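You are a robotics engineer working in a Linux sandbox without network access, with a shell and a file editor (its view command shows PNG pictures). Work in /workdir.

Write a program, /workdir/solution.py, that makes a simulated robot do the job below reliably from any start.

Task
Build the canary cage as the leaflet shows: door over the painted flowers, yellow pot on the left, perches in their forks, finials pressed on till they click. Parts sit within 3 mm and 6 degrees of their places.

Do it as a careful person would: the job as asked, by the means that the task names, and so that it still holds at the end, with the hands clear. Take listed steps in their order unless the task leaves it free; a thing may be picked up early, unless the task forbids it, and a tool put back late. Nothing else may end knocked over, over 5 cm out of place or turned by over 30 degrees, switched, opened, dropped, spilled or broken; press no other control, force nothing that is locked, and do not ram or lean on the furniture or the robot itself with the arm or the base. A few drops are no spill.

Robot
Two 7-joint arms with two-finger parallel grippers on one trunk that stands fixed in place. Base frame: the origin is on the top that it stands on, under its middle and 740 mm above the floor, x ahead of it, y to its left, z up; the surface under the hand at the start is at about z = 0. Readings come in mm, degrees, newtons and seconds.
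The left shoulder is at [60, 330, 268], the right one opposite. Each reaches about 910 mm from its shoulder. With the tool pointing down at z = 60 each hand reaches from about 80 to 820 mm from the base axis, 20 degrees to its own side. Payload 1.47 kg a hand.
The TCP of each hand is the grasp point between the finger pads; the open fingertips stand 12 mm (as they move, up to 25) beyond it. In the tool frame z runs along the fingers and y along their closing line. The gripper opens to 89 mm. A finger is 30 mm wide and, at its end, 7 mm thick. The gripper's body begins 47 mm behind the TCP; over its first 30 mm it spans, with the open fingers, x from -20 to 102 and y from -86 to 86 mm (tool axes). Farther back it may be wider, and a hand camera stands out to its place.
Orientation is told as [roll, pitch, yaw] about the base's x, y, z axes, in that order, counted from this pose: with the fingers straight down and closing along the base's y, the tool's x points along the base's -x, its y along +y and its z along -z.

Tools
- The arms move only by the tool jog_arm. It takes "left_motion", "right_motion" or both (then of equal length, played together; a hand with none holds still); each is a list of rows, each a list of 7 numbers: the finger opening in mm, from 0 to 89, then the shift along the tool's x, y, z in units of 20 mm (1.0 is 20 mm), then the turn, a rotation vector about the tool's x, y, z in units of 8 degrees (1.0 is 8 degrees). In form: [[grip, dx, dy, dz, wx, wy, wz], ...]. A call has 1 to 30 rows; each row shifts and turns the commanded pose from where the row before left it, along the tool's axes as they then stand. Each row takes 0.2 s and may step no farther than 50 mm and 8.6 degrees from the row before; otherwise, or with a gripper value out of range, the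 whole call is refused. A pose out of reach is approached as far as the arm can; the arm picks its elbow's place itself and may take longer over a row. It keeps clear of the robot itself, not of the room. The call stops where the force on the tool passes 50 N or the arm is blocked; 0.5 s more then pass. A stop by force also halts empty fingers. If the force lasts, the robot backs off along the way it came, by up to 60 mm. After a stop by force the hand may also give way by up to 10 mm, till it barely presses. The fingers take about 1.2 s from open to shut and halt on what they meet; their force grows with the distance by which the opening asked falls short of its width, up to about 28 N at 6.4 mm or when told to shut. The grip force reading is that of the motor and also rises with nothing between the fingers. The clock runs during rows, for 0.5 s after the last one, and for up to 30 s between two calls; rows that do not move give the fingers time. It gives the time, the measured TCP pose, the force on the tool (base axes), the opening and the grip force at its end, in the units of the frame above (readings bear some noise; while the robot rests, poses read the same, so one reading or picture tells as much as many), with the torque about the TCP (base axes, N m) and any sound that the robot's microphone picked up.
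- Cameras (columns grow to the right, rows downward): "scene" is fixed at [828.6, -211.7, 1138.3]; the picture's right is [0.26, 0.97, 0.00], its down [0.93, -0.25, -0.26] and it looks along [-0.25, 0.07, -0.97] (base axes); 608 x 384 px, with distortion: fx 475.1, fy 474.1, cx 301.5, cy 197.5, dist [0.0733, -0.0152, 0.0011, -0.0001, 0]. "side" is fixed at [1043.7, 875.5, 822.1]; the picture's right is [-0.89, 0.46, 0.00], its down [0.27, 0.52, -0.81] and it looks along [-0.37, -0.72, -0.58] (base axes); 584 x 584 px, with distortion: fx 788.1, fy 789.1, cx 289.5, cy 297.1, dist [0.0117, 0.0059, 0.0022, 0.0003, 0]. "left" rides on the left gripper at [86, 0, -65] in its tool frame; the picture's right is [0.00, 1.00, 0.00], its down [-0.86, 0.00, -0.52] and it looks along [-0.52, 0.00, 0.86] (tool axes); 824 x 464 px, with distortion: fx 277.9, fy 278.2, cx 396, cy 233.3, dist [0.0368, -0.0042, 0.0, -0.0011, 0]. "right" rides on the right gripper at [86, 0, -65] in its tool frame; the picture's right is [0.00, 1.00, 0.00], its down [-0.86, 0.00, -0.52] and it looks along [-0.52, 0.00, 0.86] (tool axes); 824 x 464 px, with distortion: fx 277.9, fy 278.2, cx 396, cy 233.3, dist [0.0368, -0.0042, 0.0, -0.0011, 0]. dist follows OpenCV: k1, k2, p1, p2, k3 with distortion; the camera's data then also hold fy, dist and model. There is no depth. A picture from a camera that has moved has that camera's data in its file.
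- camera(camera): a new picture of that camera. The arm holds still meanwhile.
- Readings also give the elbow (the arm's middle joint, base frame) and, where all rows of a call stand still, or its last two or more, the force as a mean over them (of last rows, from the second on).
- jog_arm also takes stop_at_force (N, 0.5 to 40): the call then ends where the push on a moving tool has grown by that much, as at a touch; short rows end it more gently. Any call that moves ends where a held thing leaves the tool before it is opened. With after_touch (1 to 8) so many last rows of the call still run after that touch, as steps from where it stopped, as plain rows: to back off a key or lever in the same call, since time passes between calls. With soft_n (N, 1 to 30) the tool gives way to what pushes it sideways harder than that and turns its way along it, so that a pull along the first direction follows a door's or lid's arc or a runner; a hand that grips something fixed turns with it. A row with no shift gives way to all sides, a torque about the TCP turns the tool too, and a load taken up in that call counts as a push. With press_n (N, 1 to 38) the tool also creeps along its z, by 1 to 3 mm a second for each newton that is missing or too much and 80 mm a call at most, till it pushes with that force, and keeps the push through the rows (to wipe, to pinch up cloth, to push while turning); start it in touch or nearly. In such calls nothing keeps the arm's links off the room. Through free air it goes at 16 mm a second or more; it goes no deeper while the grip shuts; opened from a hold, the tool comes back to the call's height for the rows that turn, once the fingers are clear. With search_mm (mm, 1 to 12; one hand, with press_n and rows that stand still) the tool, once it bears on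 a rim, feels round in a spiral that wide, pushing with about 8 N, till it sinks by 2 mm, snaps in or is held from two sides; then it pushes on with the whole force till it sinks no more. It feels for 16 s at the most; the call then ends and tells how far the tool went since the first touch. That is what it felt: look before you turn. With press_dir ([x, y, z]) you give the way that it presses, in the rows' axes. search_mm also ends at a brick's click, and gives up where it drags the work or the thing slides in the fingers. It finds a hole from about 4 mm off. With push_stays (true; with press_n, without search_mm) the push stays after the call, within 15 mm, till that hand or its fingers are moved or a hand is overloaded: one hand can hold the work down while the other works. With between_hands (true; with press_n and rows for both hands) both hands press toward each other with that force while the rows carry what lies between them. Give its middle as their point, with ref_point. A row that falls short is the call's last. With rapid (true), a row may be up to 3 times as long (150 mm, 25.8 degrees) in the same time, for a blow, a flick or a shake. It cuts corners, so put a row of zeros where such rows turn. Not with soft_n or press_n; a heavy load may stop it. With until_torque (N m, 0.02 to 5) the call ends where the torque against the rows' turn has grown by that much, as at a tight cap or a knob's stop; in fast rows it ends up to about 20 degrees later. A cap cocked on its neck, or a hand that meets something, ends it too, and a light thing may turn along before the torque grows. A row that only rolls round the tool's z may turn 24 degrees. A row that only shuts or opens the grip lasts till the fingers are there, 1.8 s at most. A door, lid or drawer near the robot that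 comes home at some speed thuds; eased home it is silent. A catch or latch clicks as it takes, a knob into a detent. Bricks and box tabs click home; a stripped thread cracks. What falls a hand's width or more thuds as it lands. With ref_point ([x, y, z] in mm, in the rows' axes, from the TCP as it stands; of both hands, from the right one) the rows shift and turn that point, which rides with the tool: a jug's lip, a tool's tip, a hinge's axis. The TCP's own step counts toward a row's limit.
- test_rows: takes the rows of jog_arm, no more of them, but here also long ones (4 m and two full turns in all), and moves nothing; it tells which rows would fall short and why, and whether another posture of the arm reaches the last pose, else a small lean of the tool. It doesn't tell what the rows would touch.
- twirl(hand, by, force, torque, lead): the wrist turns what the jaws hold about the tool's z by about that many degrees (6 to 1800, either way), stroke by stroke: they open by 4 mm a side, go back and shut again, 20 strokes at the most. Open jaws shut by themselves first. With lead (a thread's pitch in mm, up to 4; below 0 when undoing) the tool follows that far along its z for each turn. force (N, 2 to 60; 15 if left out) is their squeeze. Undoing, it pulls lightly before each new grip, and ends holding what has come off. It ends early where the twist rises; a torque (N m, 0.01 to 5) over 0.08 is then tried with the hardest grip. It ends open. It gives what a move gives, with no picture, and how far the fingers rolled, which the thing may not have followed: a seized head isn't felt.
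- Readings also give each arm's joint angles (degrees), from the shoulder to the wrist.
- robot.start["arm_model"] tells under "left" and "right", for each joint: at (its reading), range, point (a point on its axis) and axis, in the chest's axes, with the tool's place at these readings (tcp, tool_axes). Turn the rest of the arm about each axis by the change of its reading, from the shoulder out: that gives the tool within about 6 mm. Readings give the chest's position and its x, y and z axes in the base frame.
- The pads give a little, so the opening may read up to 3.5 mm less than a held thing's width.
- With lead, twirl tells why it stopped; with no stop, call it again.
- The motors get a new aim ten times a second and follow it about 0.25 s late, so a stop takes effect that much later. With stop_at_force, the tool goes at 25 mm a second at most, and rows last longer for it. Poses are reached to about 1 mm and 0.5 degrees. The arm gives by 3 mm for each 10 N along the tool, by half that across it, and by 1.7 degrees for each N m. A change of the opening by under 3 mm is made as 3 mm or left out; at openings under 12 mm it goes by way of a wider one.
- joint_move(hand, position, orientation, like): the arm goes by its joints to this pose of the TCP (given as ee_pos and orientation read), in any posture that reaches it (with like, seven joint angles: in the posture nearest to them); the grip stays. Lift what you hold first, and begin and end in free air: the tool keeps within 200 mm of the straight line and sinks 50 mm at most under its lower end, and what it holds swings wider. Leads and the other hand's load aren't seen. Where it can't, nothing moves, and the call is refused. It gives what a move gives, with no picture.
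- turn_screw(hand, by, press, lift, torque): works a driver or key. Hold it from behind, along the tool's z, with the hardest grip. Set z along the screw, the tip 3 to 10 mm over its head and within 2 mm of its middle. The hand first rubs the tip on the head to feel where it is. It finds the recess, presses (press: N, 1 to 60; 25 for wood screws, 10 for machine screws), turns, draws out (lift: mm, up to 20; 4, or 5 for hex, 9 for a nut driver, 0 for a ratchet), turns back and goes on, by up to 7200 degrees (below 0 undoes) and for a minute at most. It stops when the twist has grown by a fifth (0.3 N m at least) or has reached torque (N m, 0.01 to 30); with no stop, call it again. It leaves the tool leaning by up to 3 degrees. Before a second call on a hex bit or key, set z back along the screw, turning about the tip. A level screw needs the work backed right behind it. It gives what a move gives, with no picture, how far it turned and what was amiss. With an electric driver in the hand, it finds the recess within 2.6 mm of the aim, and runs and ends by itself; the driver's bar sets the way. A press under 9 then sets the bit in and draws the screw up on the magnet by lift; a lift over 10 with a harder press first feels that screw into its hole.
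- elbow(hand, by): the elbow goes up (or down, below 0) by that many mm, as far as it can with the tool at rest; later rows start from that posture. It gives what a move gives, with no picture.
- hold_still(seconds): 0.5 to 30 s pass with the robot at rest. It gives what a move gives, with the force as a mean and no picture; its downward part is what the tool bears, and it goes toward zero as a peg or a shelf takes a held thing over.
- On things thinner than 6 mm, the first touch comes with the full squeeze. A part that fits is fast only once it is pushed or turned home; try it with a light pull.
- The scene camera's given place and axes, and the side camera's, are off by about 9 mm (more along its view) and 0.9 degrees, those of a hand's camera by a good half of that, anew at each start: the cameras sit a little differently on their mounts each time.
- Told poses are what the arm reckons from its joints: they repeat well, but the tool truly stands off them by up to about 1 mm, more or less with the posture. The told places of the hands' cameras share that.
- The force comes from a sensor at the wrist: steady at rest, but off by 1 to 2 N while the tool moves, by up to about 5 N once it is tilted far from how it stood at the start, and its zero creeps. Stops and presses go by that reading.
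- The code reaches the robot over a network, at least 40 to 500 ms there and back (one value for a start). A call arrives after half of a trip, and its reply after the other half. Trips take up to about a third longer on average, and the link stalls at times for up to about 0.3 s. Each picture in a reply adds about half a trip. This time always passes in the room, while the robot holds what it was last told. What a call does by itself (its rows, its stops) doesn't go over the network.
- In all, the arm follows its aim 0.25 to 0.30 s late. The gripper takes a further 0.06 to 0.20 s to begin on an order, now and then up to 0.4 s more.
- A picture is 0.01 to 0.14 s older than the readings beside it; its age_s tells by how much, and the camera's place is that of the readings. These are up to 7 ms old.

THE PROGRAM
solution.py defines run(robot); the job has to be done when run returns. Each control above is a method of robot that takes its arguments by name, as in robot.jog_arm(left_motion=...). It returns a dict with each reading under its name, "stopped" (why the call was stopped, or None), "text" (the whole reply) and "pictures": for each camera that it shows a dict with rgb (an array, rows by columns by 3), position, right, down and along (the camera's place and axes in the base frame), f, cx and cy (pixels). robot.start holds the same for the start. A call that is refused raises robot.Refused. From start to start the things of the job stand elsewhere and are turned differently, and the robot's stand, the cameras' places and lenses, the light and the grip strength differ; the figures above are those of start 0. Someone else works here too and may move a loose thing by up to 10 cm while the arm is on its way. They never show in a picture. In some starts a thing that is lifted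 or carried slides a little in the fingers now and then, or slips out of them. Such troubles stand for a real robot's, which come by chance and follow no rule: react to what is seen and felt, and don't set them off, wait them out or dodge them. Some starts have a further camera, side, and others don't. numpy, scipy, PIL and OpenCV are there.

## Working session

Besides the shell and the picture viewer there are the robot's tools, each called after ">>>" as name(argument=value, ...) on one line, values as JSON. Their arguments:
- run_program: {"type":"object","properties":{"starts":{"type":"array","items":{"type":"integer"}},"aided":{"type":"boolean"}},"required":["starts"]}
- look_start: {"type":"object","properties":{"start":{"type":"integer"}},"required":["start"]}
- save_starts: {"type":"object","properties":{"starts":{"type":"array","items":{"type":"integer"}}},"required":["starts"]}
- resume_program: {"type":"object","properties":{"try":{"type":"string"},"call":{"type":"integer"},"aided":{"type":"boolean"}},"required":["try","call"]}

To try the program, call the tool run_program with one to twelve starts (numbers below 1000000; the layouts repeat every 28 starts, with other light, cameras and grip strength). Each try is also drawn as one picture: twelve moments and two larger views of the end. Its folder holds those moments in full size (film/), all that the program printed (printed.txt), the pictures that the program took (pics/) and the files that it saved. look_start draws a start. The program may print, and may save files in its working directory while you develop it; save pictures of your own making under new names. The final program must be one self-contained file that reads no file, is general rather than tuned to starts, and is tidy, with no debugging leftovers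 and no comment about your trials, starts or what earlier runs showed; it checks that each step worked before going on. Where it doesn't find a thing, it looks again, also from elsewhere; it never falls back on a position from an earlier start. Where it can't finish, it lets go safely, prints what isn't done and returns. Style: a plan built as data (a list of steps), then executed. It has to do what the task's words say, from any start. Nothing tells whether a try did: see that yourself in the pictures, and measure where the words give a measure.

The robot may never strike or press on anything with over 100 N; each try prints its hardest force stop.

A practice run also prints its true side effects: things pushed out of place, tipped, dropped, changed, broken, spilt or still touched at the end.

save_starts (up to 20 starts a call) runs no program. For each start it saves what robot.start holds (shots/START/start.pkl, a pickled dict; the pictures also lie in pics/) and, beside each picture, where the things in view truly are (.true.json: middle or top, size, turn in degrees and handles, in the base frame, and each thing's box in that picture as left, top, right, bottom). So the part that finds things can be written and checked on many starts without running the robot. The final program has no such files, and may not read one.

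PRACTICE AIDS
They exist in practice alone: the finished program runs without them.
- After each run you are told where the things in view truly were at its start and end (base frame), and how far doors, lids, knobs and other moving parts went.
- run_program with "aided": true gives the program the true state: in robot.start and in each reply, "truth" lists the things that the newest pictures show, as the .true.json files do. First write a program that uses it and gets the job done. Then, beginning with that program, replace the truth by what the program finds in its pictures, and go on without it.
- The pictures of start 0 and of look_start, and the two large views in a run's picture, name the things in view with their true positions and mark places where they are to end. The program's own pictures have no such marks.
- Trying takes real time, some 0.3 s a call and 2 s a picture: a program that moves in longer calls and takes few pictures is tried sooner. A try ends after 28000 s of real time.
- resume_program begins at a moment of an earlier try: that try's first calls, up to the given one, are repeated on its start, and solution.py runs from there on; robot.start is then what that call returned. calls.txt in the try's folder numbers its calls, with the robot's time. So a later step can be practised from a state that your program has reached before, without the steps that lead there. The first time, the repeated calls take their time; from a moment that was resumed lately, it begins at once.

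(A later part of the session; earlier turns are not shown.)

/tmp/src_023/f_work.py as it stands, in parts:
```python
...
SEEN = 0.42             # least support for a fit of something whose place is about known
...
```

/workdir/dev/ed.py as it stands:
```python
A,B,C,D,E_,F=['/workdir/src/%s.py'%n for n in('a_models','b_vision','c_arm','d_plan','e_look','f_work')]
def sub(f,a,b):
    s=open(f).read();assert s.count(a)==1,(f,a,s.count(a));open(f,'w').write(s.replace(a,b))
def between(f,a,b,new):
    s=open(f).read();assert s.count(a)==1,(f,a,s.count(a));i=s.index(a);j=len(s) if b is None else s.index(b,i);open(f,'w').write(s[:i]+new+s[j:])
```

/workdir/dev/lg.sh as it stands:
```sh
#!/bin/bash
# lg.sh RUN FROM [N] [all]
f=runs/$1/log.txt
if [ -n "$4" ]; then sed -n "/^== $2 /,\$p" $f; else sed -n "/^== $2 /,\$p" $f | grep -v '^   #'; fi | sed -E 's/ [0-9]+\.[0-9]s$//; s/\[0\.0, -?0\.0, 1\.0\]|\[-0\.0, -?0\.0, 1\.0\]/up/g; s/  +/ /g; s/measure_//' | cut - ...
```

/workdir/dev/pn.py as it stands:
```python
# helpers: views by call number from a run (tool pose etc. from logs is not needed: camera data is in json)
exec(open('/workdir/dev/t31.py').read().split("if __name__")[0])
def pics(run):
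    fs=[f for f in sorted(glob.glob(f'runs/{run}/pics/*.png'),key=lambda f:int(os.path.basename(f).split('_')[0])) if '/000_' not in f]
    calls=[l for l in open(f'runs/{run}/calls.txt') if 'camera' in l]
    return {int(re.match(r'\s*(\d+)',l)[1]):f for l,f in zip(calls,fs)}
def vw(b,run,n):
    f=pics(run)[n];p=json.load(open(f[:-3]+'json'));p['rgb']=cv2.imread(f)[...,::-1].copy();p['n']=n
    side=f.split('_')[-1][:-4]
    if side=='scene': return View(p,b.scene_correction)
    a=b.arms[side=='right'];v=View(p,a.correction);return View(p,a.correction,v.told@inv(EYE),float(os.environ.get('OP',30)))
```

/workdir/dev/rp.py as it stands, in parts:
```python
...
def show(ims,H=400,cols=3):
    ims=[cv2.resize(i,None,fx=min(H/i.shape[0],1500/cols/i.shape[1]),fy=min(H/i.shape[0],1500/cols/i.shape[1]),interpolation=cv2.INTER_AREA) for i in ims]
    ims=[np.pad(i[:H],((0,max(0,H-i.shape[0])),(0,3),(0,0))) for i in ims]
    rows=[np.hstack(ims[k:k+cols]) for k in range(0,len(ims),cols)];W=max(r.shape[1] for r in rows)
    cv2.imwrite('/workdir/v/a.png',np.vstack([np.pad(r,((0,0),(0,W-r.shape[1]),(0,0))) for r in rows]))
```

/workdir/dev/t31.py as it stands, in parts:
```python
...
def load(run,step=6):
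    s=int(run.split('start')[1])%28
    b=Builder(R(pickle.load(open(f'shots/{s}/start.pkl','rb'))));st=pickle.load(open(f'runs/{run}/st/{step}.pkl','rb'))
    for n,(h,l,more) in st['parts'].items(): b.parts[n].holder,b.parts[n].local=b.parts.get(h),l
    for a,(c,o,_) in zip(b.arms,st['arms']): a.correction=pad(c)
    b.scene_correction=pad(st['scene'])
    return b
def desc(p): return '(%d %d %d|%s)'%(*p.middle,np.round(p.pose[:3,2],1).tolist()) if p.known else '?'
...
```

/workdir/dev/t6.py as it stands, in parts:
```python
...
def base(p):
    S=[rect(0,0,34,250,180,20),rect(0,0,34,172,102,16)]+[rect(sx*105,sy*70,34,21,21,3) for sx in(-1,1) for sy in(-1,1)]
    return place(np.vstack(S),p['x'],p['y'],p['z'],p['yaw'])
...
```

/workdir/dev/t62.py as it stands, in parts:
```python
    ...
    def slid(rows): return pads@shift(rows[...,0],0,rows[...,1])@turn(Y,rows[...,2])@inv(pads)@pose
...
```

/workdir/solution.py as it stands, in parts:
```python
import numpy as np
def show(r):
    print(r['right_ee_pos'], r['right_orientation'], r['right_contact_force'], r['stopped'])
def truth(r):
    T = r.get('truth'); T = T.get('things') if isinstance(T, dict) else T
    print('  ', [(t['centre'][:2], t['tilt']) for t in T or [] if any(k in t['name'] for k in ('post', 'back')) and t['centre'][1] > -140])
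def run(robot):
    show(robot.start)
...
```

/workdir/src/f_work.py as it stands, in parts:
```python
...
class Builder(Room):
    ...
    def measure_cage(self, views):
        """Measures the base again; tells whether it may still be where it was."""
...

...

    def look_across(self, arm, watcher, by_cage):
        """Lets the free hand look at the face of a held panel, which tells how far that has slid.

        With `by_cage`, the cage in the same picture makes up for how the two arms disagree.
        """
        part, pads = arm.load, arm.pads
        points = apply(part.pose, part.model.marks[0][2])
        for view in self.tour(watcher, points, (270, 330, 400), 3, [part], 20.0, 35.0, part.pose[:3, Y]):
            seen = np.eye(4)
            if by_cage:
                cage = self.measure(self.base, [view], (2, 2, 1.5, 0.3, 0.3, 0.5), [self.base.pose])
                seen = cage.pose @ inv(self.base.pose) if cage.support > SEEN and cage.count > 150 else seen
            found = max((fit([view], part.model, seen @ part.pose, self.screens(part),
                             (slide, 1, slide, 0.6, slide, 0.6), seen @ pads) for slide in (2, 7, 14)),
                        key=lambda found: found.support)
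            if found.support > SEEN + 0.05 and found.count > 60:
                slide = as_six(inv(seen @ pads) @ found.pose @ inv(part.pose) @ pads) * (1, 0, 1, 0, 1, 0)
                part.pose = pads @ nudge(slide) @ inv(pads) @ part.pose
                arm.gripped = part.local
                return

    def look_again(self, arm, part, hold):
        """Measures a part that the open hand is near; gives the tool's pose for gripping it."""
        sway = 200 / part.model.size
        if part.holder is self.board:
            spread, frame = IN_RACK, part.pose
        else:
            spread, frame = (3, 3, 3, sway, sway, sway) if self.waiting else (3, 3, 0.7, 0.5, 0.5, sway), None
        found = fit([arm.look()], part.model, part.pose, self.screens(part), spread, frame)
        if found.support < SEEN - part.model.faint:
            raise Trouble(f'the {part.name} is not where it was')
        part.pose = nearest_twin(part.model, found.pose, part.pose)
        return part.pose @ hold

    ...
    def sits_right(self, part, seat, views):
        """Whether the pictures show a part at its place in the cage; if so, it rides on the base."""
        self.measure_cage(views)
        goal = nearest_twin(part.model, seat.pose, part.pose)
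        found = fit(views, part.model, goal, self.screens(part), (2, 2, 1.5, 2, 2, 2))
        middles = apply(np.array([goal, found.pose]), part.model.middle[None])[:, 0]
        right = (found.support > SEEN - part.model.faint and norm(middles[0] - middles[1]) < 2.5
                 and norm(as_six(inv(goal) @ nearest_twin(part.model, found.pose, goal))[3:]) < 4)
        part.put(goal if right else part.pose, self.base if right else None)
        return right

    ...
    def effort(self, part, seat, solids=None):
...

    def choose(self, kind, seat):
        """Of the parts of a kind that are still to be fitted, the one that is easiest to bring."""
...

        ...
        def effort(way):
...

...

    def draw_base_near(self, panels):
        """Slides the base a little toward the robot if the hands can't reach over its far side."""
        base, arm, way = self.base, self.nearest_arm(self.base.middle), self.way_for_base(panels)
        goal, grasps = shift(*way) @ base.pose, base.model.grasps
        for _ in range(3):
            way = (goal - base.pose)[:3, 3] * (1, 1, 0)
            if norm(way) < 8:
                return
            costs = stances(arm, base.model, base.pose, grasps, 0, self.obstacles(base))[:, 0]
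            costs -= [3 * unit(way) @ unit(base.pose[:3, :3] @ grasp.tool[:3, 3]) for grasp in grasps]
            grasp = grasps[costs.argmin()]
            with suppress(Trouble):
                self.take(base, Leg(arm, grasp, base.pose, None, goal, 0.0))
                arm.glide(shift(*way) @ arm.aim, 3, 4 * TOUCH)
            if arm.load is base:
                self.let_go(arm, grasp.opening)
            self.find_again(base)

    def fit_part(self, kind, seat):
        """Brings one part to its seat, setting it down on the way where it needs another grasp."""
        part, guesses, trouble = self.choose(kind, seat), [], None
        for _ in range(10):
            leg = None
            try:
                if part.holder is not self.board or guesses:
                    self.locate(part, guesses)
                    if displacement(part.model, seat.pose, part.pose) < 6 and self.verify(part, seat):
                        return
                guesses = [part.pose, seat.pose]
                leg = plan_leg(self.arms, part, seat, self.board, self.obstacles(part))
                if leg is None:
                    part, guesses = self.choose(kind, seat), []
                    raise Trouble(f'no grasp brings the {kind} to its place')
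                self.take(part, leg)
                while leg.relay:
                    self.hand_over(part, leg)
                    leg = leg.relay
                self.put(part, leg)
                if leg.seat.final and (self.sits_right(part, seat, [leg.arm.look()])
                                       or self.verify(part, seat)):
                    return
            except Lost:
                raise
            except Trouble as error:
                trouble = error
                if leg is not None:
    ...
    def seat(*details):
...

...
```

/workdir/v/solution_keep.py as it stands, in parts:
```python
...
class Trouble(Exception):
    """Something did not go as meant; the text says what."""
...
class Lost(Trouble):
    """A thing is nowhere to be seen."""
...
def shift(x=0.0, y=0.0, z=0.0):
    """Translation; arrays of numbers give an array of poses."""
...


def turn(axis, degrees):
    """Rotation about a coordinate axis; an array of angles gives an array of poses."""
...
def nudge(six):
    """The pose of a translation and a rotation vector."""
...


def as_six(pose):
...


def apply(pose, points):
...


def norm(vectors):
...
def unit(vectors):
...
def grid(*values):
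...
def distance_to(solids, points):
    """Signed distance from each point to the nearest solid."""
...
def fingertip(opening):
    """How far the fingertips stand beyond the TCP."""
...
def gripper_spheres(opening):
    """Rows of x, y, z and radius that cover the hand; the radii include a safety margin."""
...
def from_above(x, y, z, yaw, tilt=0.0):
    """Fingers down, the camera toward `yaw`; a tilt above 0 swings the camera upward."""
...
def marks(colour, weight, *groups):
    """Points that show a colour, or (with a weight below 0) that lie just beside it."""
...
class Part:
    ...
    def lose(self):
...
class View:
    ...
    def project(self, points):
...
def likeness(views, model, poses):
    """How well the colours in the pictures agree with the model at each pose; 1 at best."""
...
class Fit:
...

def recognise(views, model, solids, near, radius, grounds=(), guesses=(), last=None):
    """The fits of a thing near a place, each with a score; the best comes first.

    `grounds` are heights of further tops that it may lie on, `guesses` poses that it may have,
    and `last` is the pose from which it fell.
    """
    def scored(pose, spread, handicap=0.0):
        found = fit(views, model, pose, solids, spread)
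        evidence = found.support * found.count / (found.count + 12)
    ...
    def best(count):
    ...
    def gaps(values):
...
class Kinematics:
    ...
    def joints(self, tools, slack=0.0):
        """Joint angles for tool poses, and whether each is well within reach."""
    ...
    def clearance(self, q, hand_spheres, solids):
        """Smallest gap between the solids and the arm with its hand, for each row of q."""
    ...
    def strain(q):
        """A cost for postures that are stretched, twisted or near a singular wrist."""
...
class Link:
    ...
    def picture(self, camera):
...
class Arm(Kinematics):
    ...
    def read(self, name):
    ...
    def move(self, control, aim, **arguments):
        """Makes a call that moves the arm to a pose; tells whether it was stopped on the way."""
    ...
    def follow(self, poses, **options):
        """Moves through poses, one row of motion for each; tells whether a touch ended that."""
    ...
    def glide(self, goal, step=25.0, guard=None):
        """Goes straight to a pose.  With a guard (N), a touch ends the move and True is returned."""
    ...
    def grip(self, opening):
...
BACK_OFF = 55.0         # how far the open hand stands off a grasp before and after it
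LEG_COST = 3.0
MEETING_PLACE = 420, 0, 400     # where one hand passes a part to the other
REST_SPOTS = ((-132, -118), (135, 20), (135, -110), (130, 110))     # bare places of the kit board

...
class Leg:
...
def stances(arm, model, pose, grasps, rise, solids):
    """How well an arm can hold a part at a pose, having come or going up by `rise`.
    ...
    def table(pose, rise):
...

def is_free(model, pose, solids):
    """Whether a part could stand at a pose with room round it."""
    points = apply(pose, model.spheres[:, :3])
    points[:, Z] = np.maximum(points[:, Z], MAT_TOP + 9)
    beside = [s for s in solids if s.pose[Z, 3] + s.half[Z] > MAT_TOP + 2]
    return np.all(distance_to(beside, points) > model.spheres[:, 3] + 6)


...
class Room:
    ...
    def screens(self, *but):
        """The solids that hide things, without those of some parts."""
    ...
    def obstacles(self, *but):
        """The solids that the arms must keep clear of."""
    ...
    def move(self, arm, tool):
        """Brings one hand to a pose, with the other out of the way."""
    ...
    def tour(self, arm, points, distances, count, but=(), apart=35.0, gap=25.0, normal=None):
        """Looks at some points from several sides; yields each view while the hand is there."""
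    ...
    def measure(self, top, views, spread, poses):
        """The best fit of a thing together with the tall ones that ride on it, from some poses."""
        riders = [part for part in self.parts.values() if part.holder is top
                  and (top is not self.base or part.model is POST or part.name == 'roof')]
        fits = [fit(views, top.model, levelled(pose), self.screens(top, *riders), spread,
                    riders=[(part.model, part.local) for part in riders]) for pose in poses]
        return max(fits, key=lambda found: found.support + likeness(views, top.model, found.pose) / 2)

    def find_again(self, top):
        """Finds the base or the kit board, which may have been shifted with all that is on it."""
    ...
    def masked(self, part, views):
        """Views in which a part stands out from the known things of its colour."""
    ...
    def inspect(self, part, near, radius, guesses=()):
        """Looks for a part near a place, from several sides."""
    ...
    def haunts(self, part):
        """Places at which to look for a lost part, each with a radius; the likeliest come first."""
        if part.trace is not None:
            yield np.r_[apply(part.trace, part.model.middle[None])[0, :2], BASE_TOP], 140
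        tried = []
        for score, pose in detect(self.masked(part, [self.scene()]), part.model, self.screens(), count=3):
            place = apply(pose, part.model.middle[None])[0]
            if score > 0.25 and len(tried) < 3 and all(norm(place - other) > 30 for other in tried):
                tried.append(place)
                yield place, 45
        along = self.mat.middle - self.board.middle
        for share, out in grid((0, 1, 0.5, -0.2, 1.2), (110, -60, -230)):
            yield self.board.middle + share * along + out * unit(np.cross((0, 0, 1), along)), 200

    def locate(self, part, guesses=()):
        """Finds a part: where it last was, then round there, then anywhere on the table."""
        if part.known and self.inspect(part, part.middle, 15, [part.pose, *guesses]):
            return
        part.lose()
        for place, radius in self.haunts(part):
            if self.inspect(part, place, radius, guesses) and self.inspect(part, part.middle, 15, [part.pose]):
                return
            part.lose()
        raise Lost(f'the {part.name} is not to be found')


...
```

View /workdir/v/a.png

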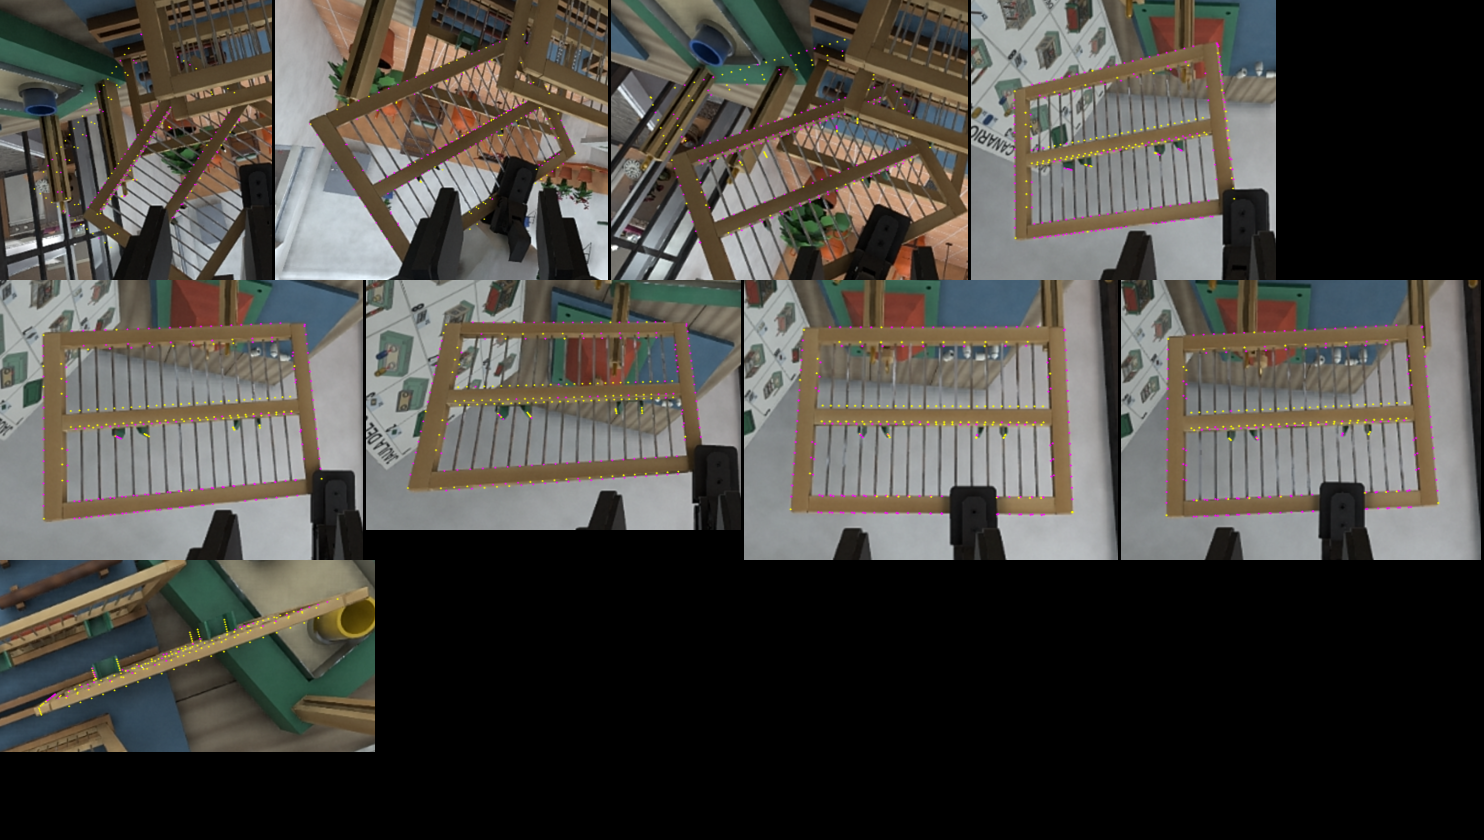

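```bash
cd /workdir && python - <<'E'
exec(open('dev/ed.py').read())
between(F,"    def look_across(self","    def look_again(self",'''    def look_across(self, arm, watcher, by_cage):
        """Lets the free hand look at the face of a held panel, which tells how far that has slid.

        With `by_cage`, the cage in the same picture makes up for how the two arms disagree.
        """
        part, model, pads, views = arm.load, arm.load.model, arm.pads, []
        x, z, pivot = grid(range(-72, 73, 4), range(-20, 29, 4), range(-90, 91, 3)).T
        holds = pads @ shift(x, 0, z) @ turn(Y, pivot) @ inv(pads) @ part.pose
        points = apply(part.pose, model.marks[0][2])
        for view in self.tour(watcher, points, (270, 330, 400), 3, [part], 20, 35, part.pose[:3, Y]):
            views, seen = self.masked(part, [view]), np.eye(4)
            if by_cage:
                cage = self.measure(self.base, [view], (2, 2, 1.5, 0.3, 0.3, 0.5), [self.base.pose])
                if cage.support > SEEN and cage.count > 150:
                    seen = cage.pose @ inv(self.base.pose)
            starts = (part.pose, 2), (part.pose, 7), (holds[likeness(views, model, holds).argmax()], 4)
            found = best_of(views, model, [
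                fit([view], model, seen @ pose, self.screens(part), (d, 1, d, 0.6, d, 0.6), seen @ pads)
                for pose, d in starts])
            if found.support > SEEN + 0.03 and found.count > 60:
                slide = as_six(inv(seen @ pads) @ found.pose @ inv(part.pose) @ pads)
                part.pose = pads @ nudge(slide * (1, 0, 1, 0, 1, 0)) @ inv(pads) @ part.pose
                arm.gripped = part.local
                return
        if views:
            raise Trouble(f'it is not to be seen how the {part.name} sits in the fingers')

''')
sub(B,'''def recognise(views, model, solids, near, radius, grounds''','''def best_of(views, model, fits):
    """The fit that edges and colours together bear out best."""
    return max(fits, key=lambda found: found.support + likeness(views, model, found.pose) / 2)


def recognise(views, model, solids, near, radius, grounds''')
sub(E_,"""        return max(fits, key=lambda found: found.support + likeness(views, top.model, found.pose) / 2)
""","""        return best_of(views, top.model, fits)
""")
sub(E_,"""        if part.trace is not None:
            yield np.r_""","""        if part.known:
            yield part.middle, max(15, part.model.size / 4)
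        if part.trace is not None:
            yield np.r_""")
between(E_,"    def locate(self",None,'''    def locate(self, part, guesses=()):
        """Finds a part: where it last was, then round there, then anywhere on the table."""
        for place, radius in self.haunts(part):
            if self.inspect(part, place, radius, [*guesses, part.pose] if part.known else guesses):
                close = norm(part.middle - place) < 15 and radius <= max(15, part.model.size / 4)
                if close or self.inspect(part, part.middle, 15, [part.pose]):
                    return
            part.lose()
        raise Lost(f'the {part.name} is not to be found')
''')
sub(F,"""        self.measure_cage(views)
        goal =""","""        if not self.measure_cage(views):
            self.find_again(self.base)
            return False
        goal =""")
sub(F,"self.locate(part, guesses)\n","self.locate(part, [*guesses, seat.pose])\n")
sub(F,"guesses = [part.pose, seat.pose]\n","guesses = [part.pose]\n")
E
sed -n '/def hand_over/,/def let_go/p' src/f_work.py | head -20; W=190 dev/lg.sh 028_start50 21 200 | grep -v 'fit load\|fit cage\|> aim\|< aim\|> put\|> take' | tail -42 | cut -c1-190
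```

```text
    def hand_over(self, part, leg):
        """Holds a part out in mid air, where the other hand takes it with a better grasp."""
        giver = leg.arm
        self.move(giver, leg.goal @ inv(part.local))
        with self.held_out(giver) as taker:
            for _ in range(3):
                if part.model.sheet:
                    self.look_across(giver, taker, False)
                else:
                    self.measure_load(giver, giver.look())
                leg.relay.source = part.pose
                with suppress(Trouble):
                    self.seize(part, leg.relay)
                if taker.load is part or not giver.holding:
                    break
            if taker.load is not part:
                raise Trouble(f'the {taker.side} hand could not take the {part.name} over')
            self.waiting, giver.load, leg.relay.source = taker, None, None
            giver.grip(leg.grasp.opening)
            giver.glide(giver.aim @ shift(z=-BACK_OFF), 8)
 !! Trouble no grasp brings the finial to its place
 > locate
 fit inspect<g mat pics[966, 970] sup 0.91 n148 d[ 0. -0.1 0.2 -0.1 -0. 0. ] -> (552.8 -424.2 0.2|174.9|up) 0.2s 
 recognise finial pics[966, 970] r15 0.98/0.66/136(602.7 -583.4 9.9|-152.5|[-0.89, -0.46, -0.0]) 0.97/0.65/135(602.6 -583.3 9.2|27.4|[-0.89, -0.46, 0.0]) 0.66/0.33/142(584.7 -594.8 9.9|-141.
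 LEG finial 1 None
 !! Trouble no grasp brings the finial to its place
 > locate
 fit inspect<g mat pics[973, 977] sup 0.93 n149 d[-0. 0.1 0.2 -0.1 -0. 0. ] -> (552.7 -424.0 0.2|174.9|up) 0.1s 
 recognise finial pics[973, 977] r15 0.97/0.66/139(602.5 -583.2 9.3|27.2|[-0.89, -0.46, 0.0]) 0.96/0.66/137(602.6 -583.3 9.9|24.4|[-0.89, -0.46, 0.0]) 0.68/0.34/143(584.6 -594.6 9.9|-141.6|[
 LEG finial 1 None
 !! Trouble no grasp brings the finial to its place
 > locate
 fit inspect<g mat pics[980, 984] sup 0.88 n150 d[-0.2 0.2 0.1 -0.1 -0. -0. ] -> (552.5 -423.8 0.1|174.9|up) 0.1s 
 recognise finial pics[980, 984] r15 0.97/0.66/138(602.5 -583.2 9.6|27.3|[-0.89, -0.46, 0.0]) 0.96/0.65/136(602.4 -583.2 9.2|27.4|[-0.89, -0.46, 0.0]) 0.67/0.34/141(584.7 -594.5 9.7|38.2|[0.
 LEG finial 1 None
 !! Trouble no grasp brings the finial to its place
 > locate
 fit inspect<g mat pics[987, 991] sup 0.91 n150 d[ 0. -0.1 0.2 -0.1 -0.1 0. ] -> (552.6 -423.9 0.2|174.9|up) 0.2s 
 recognise finial pics[987, 991] r15 0.97/0.66/135(602.9 -583.3 10.1|-152.4|[-0.89, -0.46, -0.0]) 0.96/0.64/134(602.7 -583.3 9.3|26.2|[-0.89, -0.46, 0.0]) 0.65/0.31/137(585.4 -594.6 10.2|-14
 LEG finial 1 None
 !! Trouble no grasp brings the finial to its place
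 > locate
 fit inspect<g mat pics[994, 998] sup 0.89 n149 d[ 0.3 -0.1 0.1 -0.1 -0. 0. ] -> (552.9 -424.0 0.1|174.9|up) 0.2s 
 recognise finial pics[994, 998] r15 0.95/0.64/136(603.0 -583.5 10.2|-152.6|[-0.89, -0.46, -0.0]) 0.94/0.64/134(602.8 -583.4 9.2|-152.8|[-0.89, -0.46, -0.0]) 0.88/0.64/135(603.0 -583.4 10.6|
 LEG finial 1 None
 !! Trouble no grasp brings the finial to its place
 > locate
 fit inspect<g mat pics[1001, 1005] sup 0.91 n149 d[-0.1 0.1 0.2 -0.1 -0. -0. ] -> (552.8 -423.9 0.2|174.9|up) 0.2s 
 recognise finial pics[1001, 1005] r15 0.96/0.65/136(602.6 -583.4 9.2|27.3|[-0.89, -0.46, 0.0]) 0.96/0.66/140(602.8 -583.4 10.2|27.1|[-0.89, -0.46, 0.0]) 0.65/0.30/145(584.7 -594.7 9.3|38.2|
 LEG finial 1 None
 !! Trouble no grasp brings the finial to its place
 > locate
 fit inspect<g mat pics[1008, 1012] sup 0.89 n149 d[-0.1 0.1 0.1 -0.1 -0. -0. ] -> (552.7 -423.8 0.1|174.9|up) 0.2s 
 recognise finial pics[1008, 1012] r15 0.96/0.65/135(602.8 -583.2 9.9|-152.6|[-0.89, -0.46, -0.0]) 0.95/0.64/137(602.7 -583.1 9.3|-152.6|[-0.89, -0.46, -0.0]) 0.66/0.30/135(583.5 -592.3 9.8|
 LEG finial 1 None
 !! Trouble no grasp brings the finial to its place
 > locate
 fit inspect<g mat pics[1015, 1019] sup 0.88 n149 d[-0. -0. 0.1 -0.1 -0.1 -0. ] -> (552.7 -423.9 0.1|174.9|up) 0.2s 
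 recognise finial pics[1015, 1019] r15 0.97/0.66/130(602.7 -583.2 10.2|-152.5|[-0.89, -0.46, -0.0]) 0.97/0.66/134(602.5 -583.2 9.2|-152.6|[-0.89, -0.46, -0.0]) 0.67/0.32/141(584.6 -594.4 10.
 LEG finial 1 None
 !! Trouble no grasp brings the finial to its place
== 99 stand down call 0 real 0
```

```bash
cd /workdir && W=170 dev/lg.sh 028_start47 21 300 | grep  '==\|LEG\|!!\|recognise' | uniq | cut -c1-150 | head -40
```

```text
== 21 finials found call 987 real 3937
 recognise finial pics[993, 996] r40 1.05/0.76/99(703.5 -536.1 23.4|-12.8|[-0.98, 0.22, 0.01]) 1.04/0.75/99(703.4 -536.2 23.1|-12.9|[-0.98, 0.22, 0.0]
 recognise finial pics[993, 996] r40 0.96/0.68/102(695.5 -572.4 23.0|18.0|[-0.95, -0.31, 0.0]) 0.96/0.68/100(695.5 -572.4 23.1|18.1|[-0.95, -0.31, 0.0
 recognise finial pics[993, 996] r40 1.08/0.75/73(650.3 -542.6 14.6|-0.1|[0.01, 0.02, 1.0]) 1.05/0.72/73(650.4 -542.7 14.1|0.0|up) 0.82/0.45/94(652.1 
 recognise finial pics[993, 996] r40 0.58/0.53/37(633.7 -614.0 10.7|-114.0|[-0.4, -0.9, -0.15]) 0.57/0.43/33(624.0 -630.4 9.1|-129.5|[0.64, 0.77, 0.02
 recognise finial pics[993, 996] r260 0.42/0.21/79(734.1 -644.2 9.0|88.6|[0.03, 1.0, -0.0]) 0.36/0.19/99(734.5 -618.0 9.0|93.2|[0.05, -1.0, 0.0]) 0.36
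 recognise finial pics[999, 1002, 1006] r140 0.83/0.55/138(634.0 -611.7 9.1|-114.2|[-0.41, -0.91, -0.0]) 0.79/0.52/135(633.6 -611.3 11.5|-21.9|[-0.38,
 recognise finial pics[1009, 1012] r15 0.94/0.66/130(634.2 -611.5 9.4|-114.8|[-0.41, -0.91, -0.0]) 0.93/0.65/134(634.0 -611.3 10.3|-114.2|[-0.41, -0.9
== 22 finial put on call 1012 real 4075
 LEG finial 1 right final c10.8 at[24. -0. 17.3] z[-0.71, 0.0, -0.71] (703.5 -536.1 23.4|-100.6|[-0.98, 0.22, 0.01])>(561.7 -57.3 184.4|125.6|up)
 LEG finial 2 right final c7.3 at[20.3 -0. 20.1] z[-0.5, 0.0, -0.87] (695.5 -572.4 23.0|18.0|[-0.95, -0.31, 0.0])>(561.7 -57.3 184.4|125.6|up)
 LEG finial 3 right final c3.4 at[ 0. 0. 28.] z[0.0, 0.0, -1.0] (650.3 -542.6 14.6|-15.1|[0.01, 0.02, 1.0])>(561.7 -57.3 184.4|110.6|up)
 LEG finial 4 None
 recognise finial pics[1015, 1018] r15 1.08/0.75/84(650.9 -542.6 15.3|-0.0|[-0.01, 0.03, 1.0]) 1.07/0.75/82(651.0 -542.6 14.3|0.0|up) 0.71/0.32/93(649
 LEG finial 3 right final c3.4 at[ 0. 0. 28.] z[0.0, 0.0, -1.0] (650.9 -542.6 15.3|-15.0|[-0.01, 0.03, 1.0])>(561.7 -57.3 184.4|110.6|up)
== 23 finial pressed home call 1047 real 4187
== 24 finial put on call 1052 real 4208
 LEG finial 1 right final c10.8 at[24. -0. 17.3] z[-0.71, 0.0, -0.71] (703.5 -536.1 23.4|-100.6|[-0.98, 0.22, 0.01])>(528.2 -264.5 184.7|-129.7|up)
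 LEG finial 2 right final c7.4 at[20.3 -0. 20.1] z[-0.5, 0.0, -0.87] (695.5 -572.4 23.0|18.0|[-0.95, -0.31, 0.0])>(528.2 -264.5 184.7|-129.7|up)
 LEG finial 4 None
 recognise finial pics[1058, 1061] r15 1.05/0.72/142(694.7 -572.5 24.4|-161.4|[-0.95, -0.32, -0.01]) 1.02/0.71/139(694.7 -572.8 23.4|-161.5|[-0.95, -0
 LEG finial 2 right final c7.4 at[20.3 -0. 20.1] z[-0.5, 0.0, -0.87] (694.7 -572.5 24.4|-161.4|[-0.95, -0.32, -0.01])>(528.2 -264.5 184.7|-129.7|up)
 !! Slipped it slipped out of the right hand
 recognise finial pics[1082, 1085, 1089] r140 0.81/0.56/132(569.3 -315.8 9.1|-172.6|[0.99, 0.13, 0.0]) 0.77/0.57/128(569.1 -315.6 9.7|94.5|[0.99, 0.1,
 recognise finial pics[1094, 1098] r15 0.81/0.58/123(569.1 -315.8 9.4|7.2|[0.99, 0.13, -0.0]) 0.78/0.56/126(569.1 -316.0 10.3|7.4|[0.99, 0.13, -0.01])
 LEG finial 2 None
 LEG finial 1 right final c10.9 at[24. -0. 17.3] z[-0.71, 0.0, -0.71] (703.5 -536.1 23.4|-100.6|[-0.98, 0.22, 0.01])>(528.2 -264.5 184.7|-129.7|up)
 LEG finial 2 None
 LEG finial 4 None
 !! Trouble no grasp brings the finial to its place
 recognise finial pics[1101, 1104] r15 1.06/0.78/126(703.9 -534.5 23.6|-12.2|[-0.98, 0.21, 0.0]) 1.06/0.77/123(703.6 -534.7 24.1|-12.4|[-0.98, 0.21, 0
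 LEG finial 1 right final c10.8 at[24. -0. 17.3] z[-0.71, 0.0, -0.71] (703.9 -534.5 23.6|-101.5|[-0.98, 0.21, 0.0])>(528.2 -264.5 184.7|-129.7|up)
== 25 finial pressed home call 1136 real 4483
== 26 finial put on call 1143 real 4503
 LEG finial 2 None
 LEG finial 4 None
 recognise finial pics[1149, 1153] r15 0.83/0.58/120(569.2 -315.6 9.3|7.4|[0.99, 0.13, -0.0]) 0.81/0.57/123(569.2 -316.1 10.4|7.5|[0.99, 0.13, -0.02])
 LEG finial 2 None
 LEG finial 4 None
 !! Trouble no grasp brings the finial to its place
```

```bash
cd /workdir && python - <<'E'
import sys;sys.argv=['x']
exec(open('/workdir/dev/pn.py').read())
ims=[]
for run,n,p in (('028_start50',1015,(595,-587,9)),('028_start50',1019,(595,-587,9)),('028_start47',1009,(630,-620,9)),('028_start47',1012,(630,-620,9)),('028_start47',1149,(580,-314,9)),('028_start47',1153,(580,-314,9))):
    b=load(run,21);v=vw(b,run,n);u=v.project(np.array([p],float))[0].astype(int)
    ims.append(v.picture['rgb'][max(u[1]-110,0):u[1]+110,max(u[0]-130,0):u[0]+130,::-1])
show(ims,330,3)
for run in ('028_start50','028_start47'):
    b=load(run,26);print(run,b.mat.pose[:3,3],b.base.pose[:3,3],[desc(b.parts[n]) for n in FINIALS])
    b=load(run,6);print([desc(b.parts[n]) for n in FINIALS])
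E
grep -i "finial" runs/028_start50/printed.txt | head -3; python - <<'E'
import json,glob
for s in (22,19,1):
    for f in sorted(glob.glob(f'/workdir/shots/{s}/pics/000_s*.true.json')):
        T=json.load(open(f));T=T['things'] if isinstance(T,dict) else T
        print(s,f[-20:],[(t['centre'],t.get('tilt')) for t in T if 'finial' in t['name']])
E
```

```text
028_start50 [ 553.07 -423.79    0.05] [ 546.13 -154.56    1.11] ['(589 -590 9|[-0.9, -0.5, -0.0])', '(597 -433 23|[-0.0, 1.0, -0.0])', '(642 -72 200|[-0.0, 0.0, 1.0])', '(433 -97 200|[-0.0, 0.0, 1.0])']
['(589 -590 9|[-0.9, -0.5, 0.0])', '(594 -432 23|[-0.0, 1.0, -0.0])', '(677 -557 29|[0.0, -0.0, 1.0])', '(681 -510 29|[-0.0, 0.0, 1.0])']
028_start47 [ 570.94 -465.64    0.48] [ 614.62 -173.37    1.75] ['(527 -263 201|[-0.0, 0.0, 1.0])', '(584 -313 9|[1.0, 0.1, -0.0])', '(563 -56 200|[-0.0, 0.0, 1.0])', '(627 -625 9|[-0.4, -0.9, -0.0])']
['(687 -534 23|[-1.0, 0.2, 0.0])', '(681 -578 23|[-1.0, -0.3, 0.0])', '(650 -540 29|[0.0, 0.0, 1.0])', '(628 -625 9|[-0.4, -0.9, -0.0])']
Stopped at finial put on : no grasp brings the finial to its place
22 /000_scene.true.json [([682.0, -511.0, 29.0], 0)]
22 s/000_side.true.json [([682.0, -511.0, 29.0], 0)]
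19 /000_scene.true.json [([688.0, -534.0, 23.0], 90)]
19 s/000_side.true.json [([688.0, -534.0, 23.0], 90)]
1 /000_scene.true.json [([830.0, -150.0, 23.0], 86)]
1 s/000_side.true.json [([830.0, -150.0, 23.0], 86)]
```

View /workdir/v/a.png

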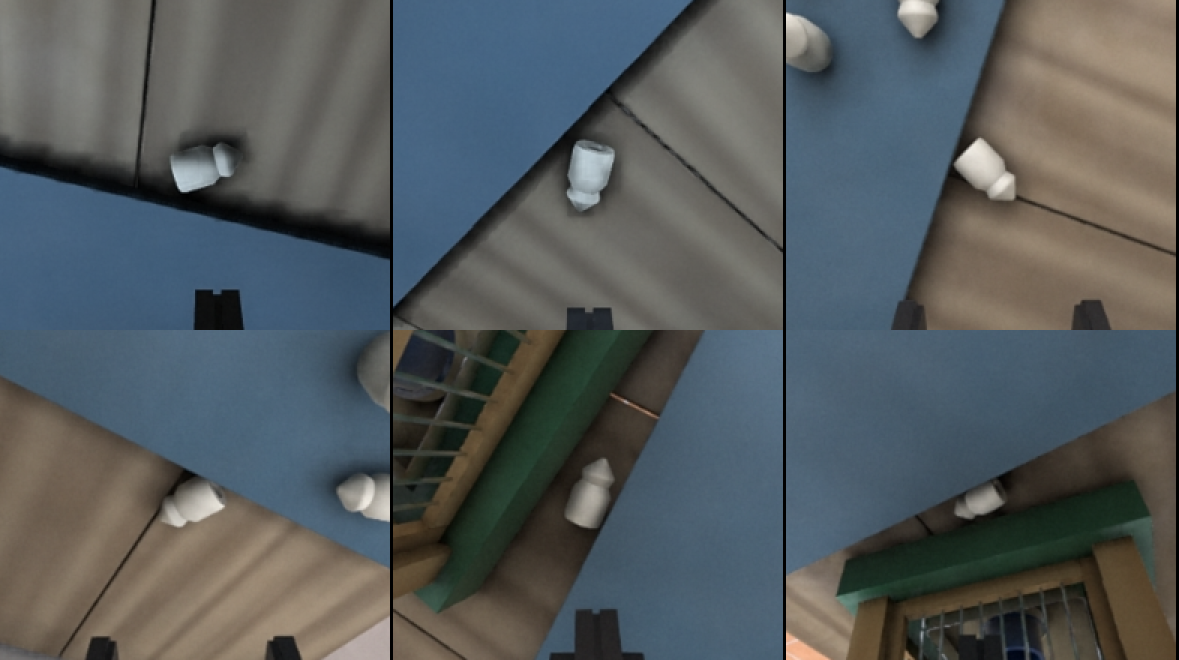

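```bash
cd /workdir && python - <<'E'
exec(open('dev/ed.py').read())
sub(D,'''def is_free(model, pose, solids):''','''def plan_drag(arms, part, solids):
    """An arm, a tool pose and a way by which fingertips on top of a part drag it into the open."""
    model, skin = part.model, apply(part.pose, part.model.skin)
    top = skin[skin[:, Z] > skin[:, Z].max() - 0.5].mean(0)
    beside = [solid for solid in solids if solid.skin()[:, Z].max() > part.bottom + 4]
    yaw, roll = grid(range(0, 360, 10), (0, -14, 14, -24, 24)).T
    tools = from_above(*top, yaw) @ turn(X, roll) @ shift(0, -8 * np.sign(roll), -fingertip(DRAG_OPENING))
    awkward = (roll / 14) ** 2 + 4 * np.abs(tools[:, :3, Y] @ part.pose[:3, Z])
    hand, shares = gripper_spheres(DRAG_OPENING), np.linspace(0, 1, 6)[:, None]
    ways = [length * turn(Z, angle)[:3, X] for length, angle in grid((12, 25, 50, 90, 140), range(0, 360, 10))]
    room = [distance_to(beside, skin + way * shares[1:, None]).min(1) for way in ways]
    least = min(distance_to(beside, skin).min(), 0) - 1
    options = [(norm(way) + 0.3 * way[X] - min(gaps[-1], 30), way) for way, gaps in zip(ways, room)
               if gaps.min() > least and gaps[-1] > 10]
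    for _, way in sorted(options, key=lambda option: option[0])[:40]:
        there = shift(*way) @ part.pose
        if all(np.isinf(stances(arm, model, there, model.grasps, model.lift, solids)).all() for arm in arms):
            continue
        way = way + 10 * unit(way)
        stations = shift(*np.vstack([way * shares, (0, 0, 30), way + (0, 0, 30)]).T) @ tools[:, None]
        for arm in sorted(arms, key=lambda arm: norm(top - arm.shoulder)):
            q, reached = arm.joints(stations)
            fits = reached.all(1) & (np.ptp(q, axis=1).max(1) < 60) & (arm.clearance(q, hand, solids).min(1) > 0)
            if fits.any():
                return arm, tools[np.where(fits, awkward + arm.strain(q).max(1), np.inf).argmin()], way
    raise Trouble(f'no grasp brings the {part.name} to its place')


def is_free(model, pose, solids):''')
sub(D,'''LEG_COST = 3.0
''','''LEG_COST = 3.0
DRAG_OPENING = 6.0      # fingertips this far apart keep a round part from rolling away under them
''')
sub(F,'''    def draw_base_near(self''','''    def drag(self, part):
        """Drags a part that the fingers can't get round away from what it lies against."""
        arm, tool, way = plan_drag(self.arms, part, self.obstacles(part))
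        arm.grip(DRAG_OPENING)
        self.move(arm, shift(z=30) @ tool)
        tool = self.look_again(arm, part, inv(part.pose) @ tool)
        arm.glide(shift(z=8) @ tool, 5, TOUCH)
        arm.glide(shift(z=-4) @ tool, 1.5, GRAZE)
        arm.follow([arm.aim] * 3 + list(between(arm.aim, shift(*way) @ arm.aim, 3 + norm(way) / 40, 5)),
                   press_n=TOUCH, press_dir=(-tool[Z, :3]).tolist())
        arm.glide(shift(z=30) @ arm.aim, 5)
        part.pose = shift(*way) @ part.pose

    def draw_base_near(self''')
sub(F,'''                if leg is None:
                    part, guesses = self.choose(kind, seat), []
                    raise Trouble(f'no grasp brings the {kind} to its place')
''','''                if leg is None:
                    other = self.choose(kind, seat)
                    if np.isinf(self.effort(other, seat)):
                        self.drag(part)
                    else:
                        part, guesses = other, []
                    continue
''')
E
cat > dev/t63.py <<'E'
exec(open('/workdir/dev/pn.py').read())
import time
for run,step,n in (('028_start50',28,'finial 1'),('028_start47',26,'finial 4'),('028_start47',26,'finial 2')):
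    b=load(run,step);p=b.parts[n];t=time.time()
    try: arm,tool,way=plan_drag(b.arms,p,b.obstacles(p));print(run,n,desc(p),arm.side,tool[:3].T,way,time.time()-t)
    except Trouble as e: print(run,n,e,time.time()-t)
E
python dev/t63.py
```

```text
028_start50 finial 1 (589 -590 9|[-0.9, -0.5, -0.0]) right [[   0.87    0.5     0.  ]
 [   0.5    -0.87    0.  ]
 [   0.      0.     -1.  ]
 [ 595.56 -586.91   42.81]] [-17.5  -30.31   0.  ] 0.5064189434051514
028_start47 finial 4 (627 -625 9|[-0.4, -0.9, -0.0]) right [[   0.34    0.94    0.  ]
 [   0.94   -0.34    0.  ]
 [   0.      0.     -1.  ]
 [ 630.63 -619.25   43.  ]] [-11.97 -32.89   0.  ] 0.44758081436157227
028_start47 finial 2 no grasp brings the finial 2 to its place 0.6609480381011963
```

```bash
cd /workdir; ls; cat build.sh; wc -l src/*; ls runs 2>/dev/null | tail -5
```

```text
build.sh
dev
pics
runs
shots
solution.py
src
start0
v
#!/bin/bash
# usage: build.sh final | build.sh dev [last step] | build.sh resume RUNDIR STEP [last step]
cd /workdir
cat src/*.py > solution.py
if [ "$1" = dev ]; then cat dev/z_log.py >> solution.py; echo "_RESUME=None;_LAST=${2:-None};_OVERLAYS=${OV:-1};_DROPS=${DROPS:-dict()};_SKIP=${SKIP:-()}" >> solution.py; fi
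if [ "$1" = resume ]; then cat dev/z_log.py >> solution.py; python -c "
import pickle,sys
b=open('runs/$2/st/$3.pkl','rb').read();print('_RESUME=',b,';_LAST=${4:-None};_OVERLAYS=1;_DROPS=${DROPS:-dict()};_SKIP=${SKIP:-()}');print('resume at call',pickle.loads(b)['n'],file=sys.stderr)" >> solution.py; fi
python -c "exec(open('/workdir/solution.py').read().replace(\"open('log.txt', 'w')\",'None').replace(\"open('fits.pkl', 'wb')\",'None'))"
   615 src/a_models.py
   471 src/b_vision.py
   281 src/c_arm.py
   267 src/d_plan.py
   293 src/e_look.py
   510 src/f_work.py
  2437 total
028_start50
028_start55
028_start61
029_start43
030_start43
```

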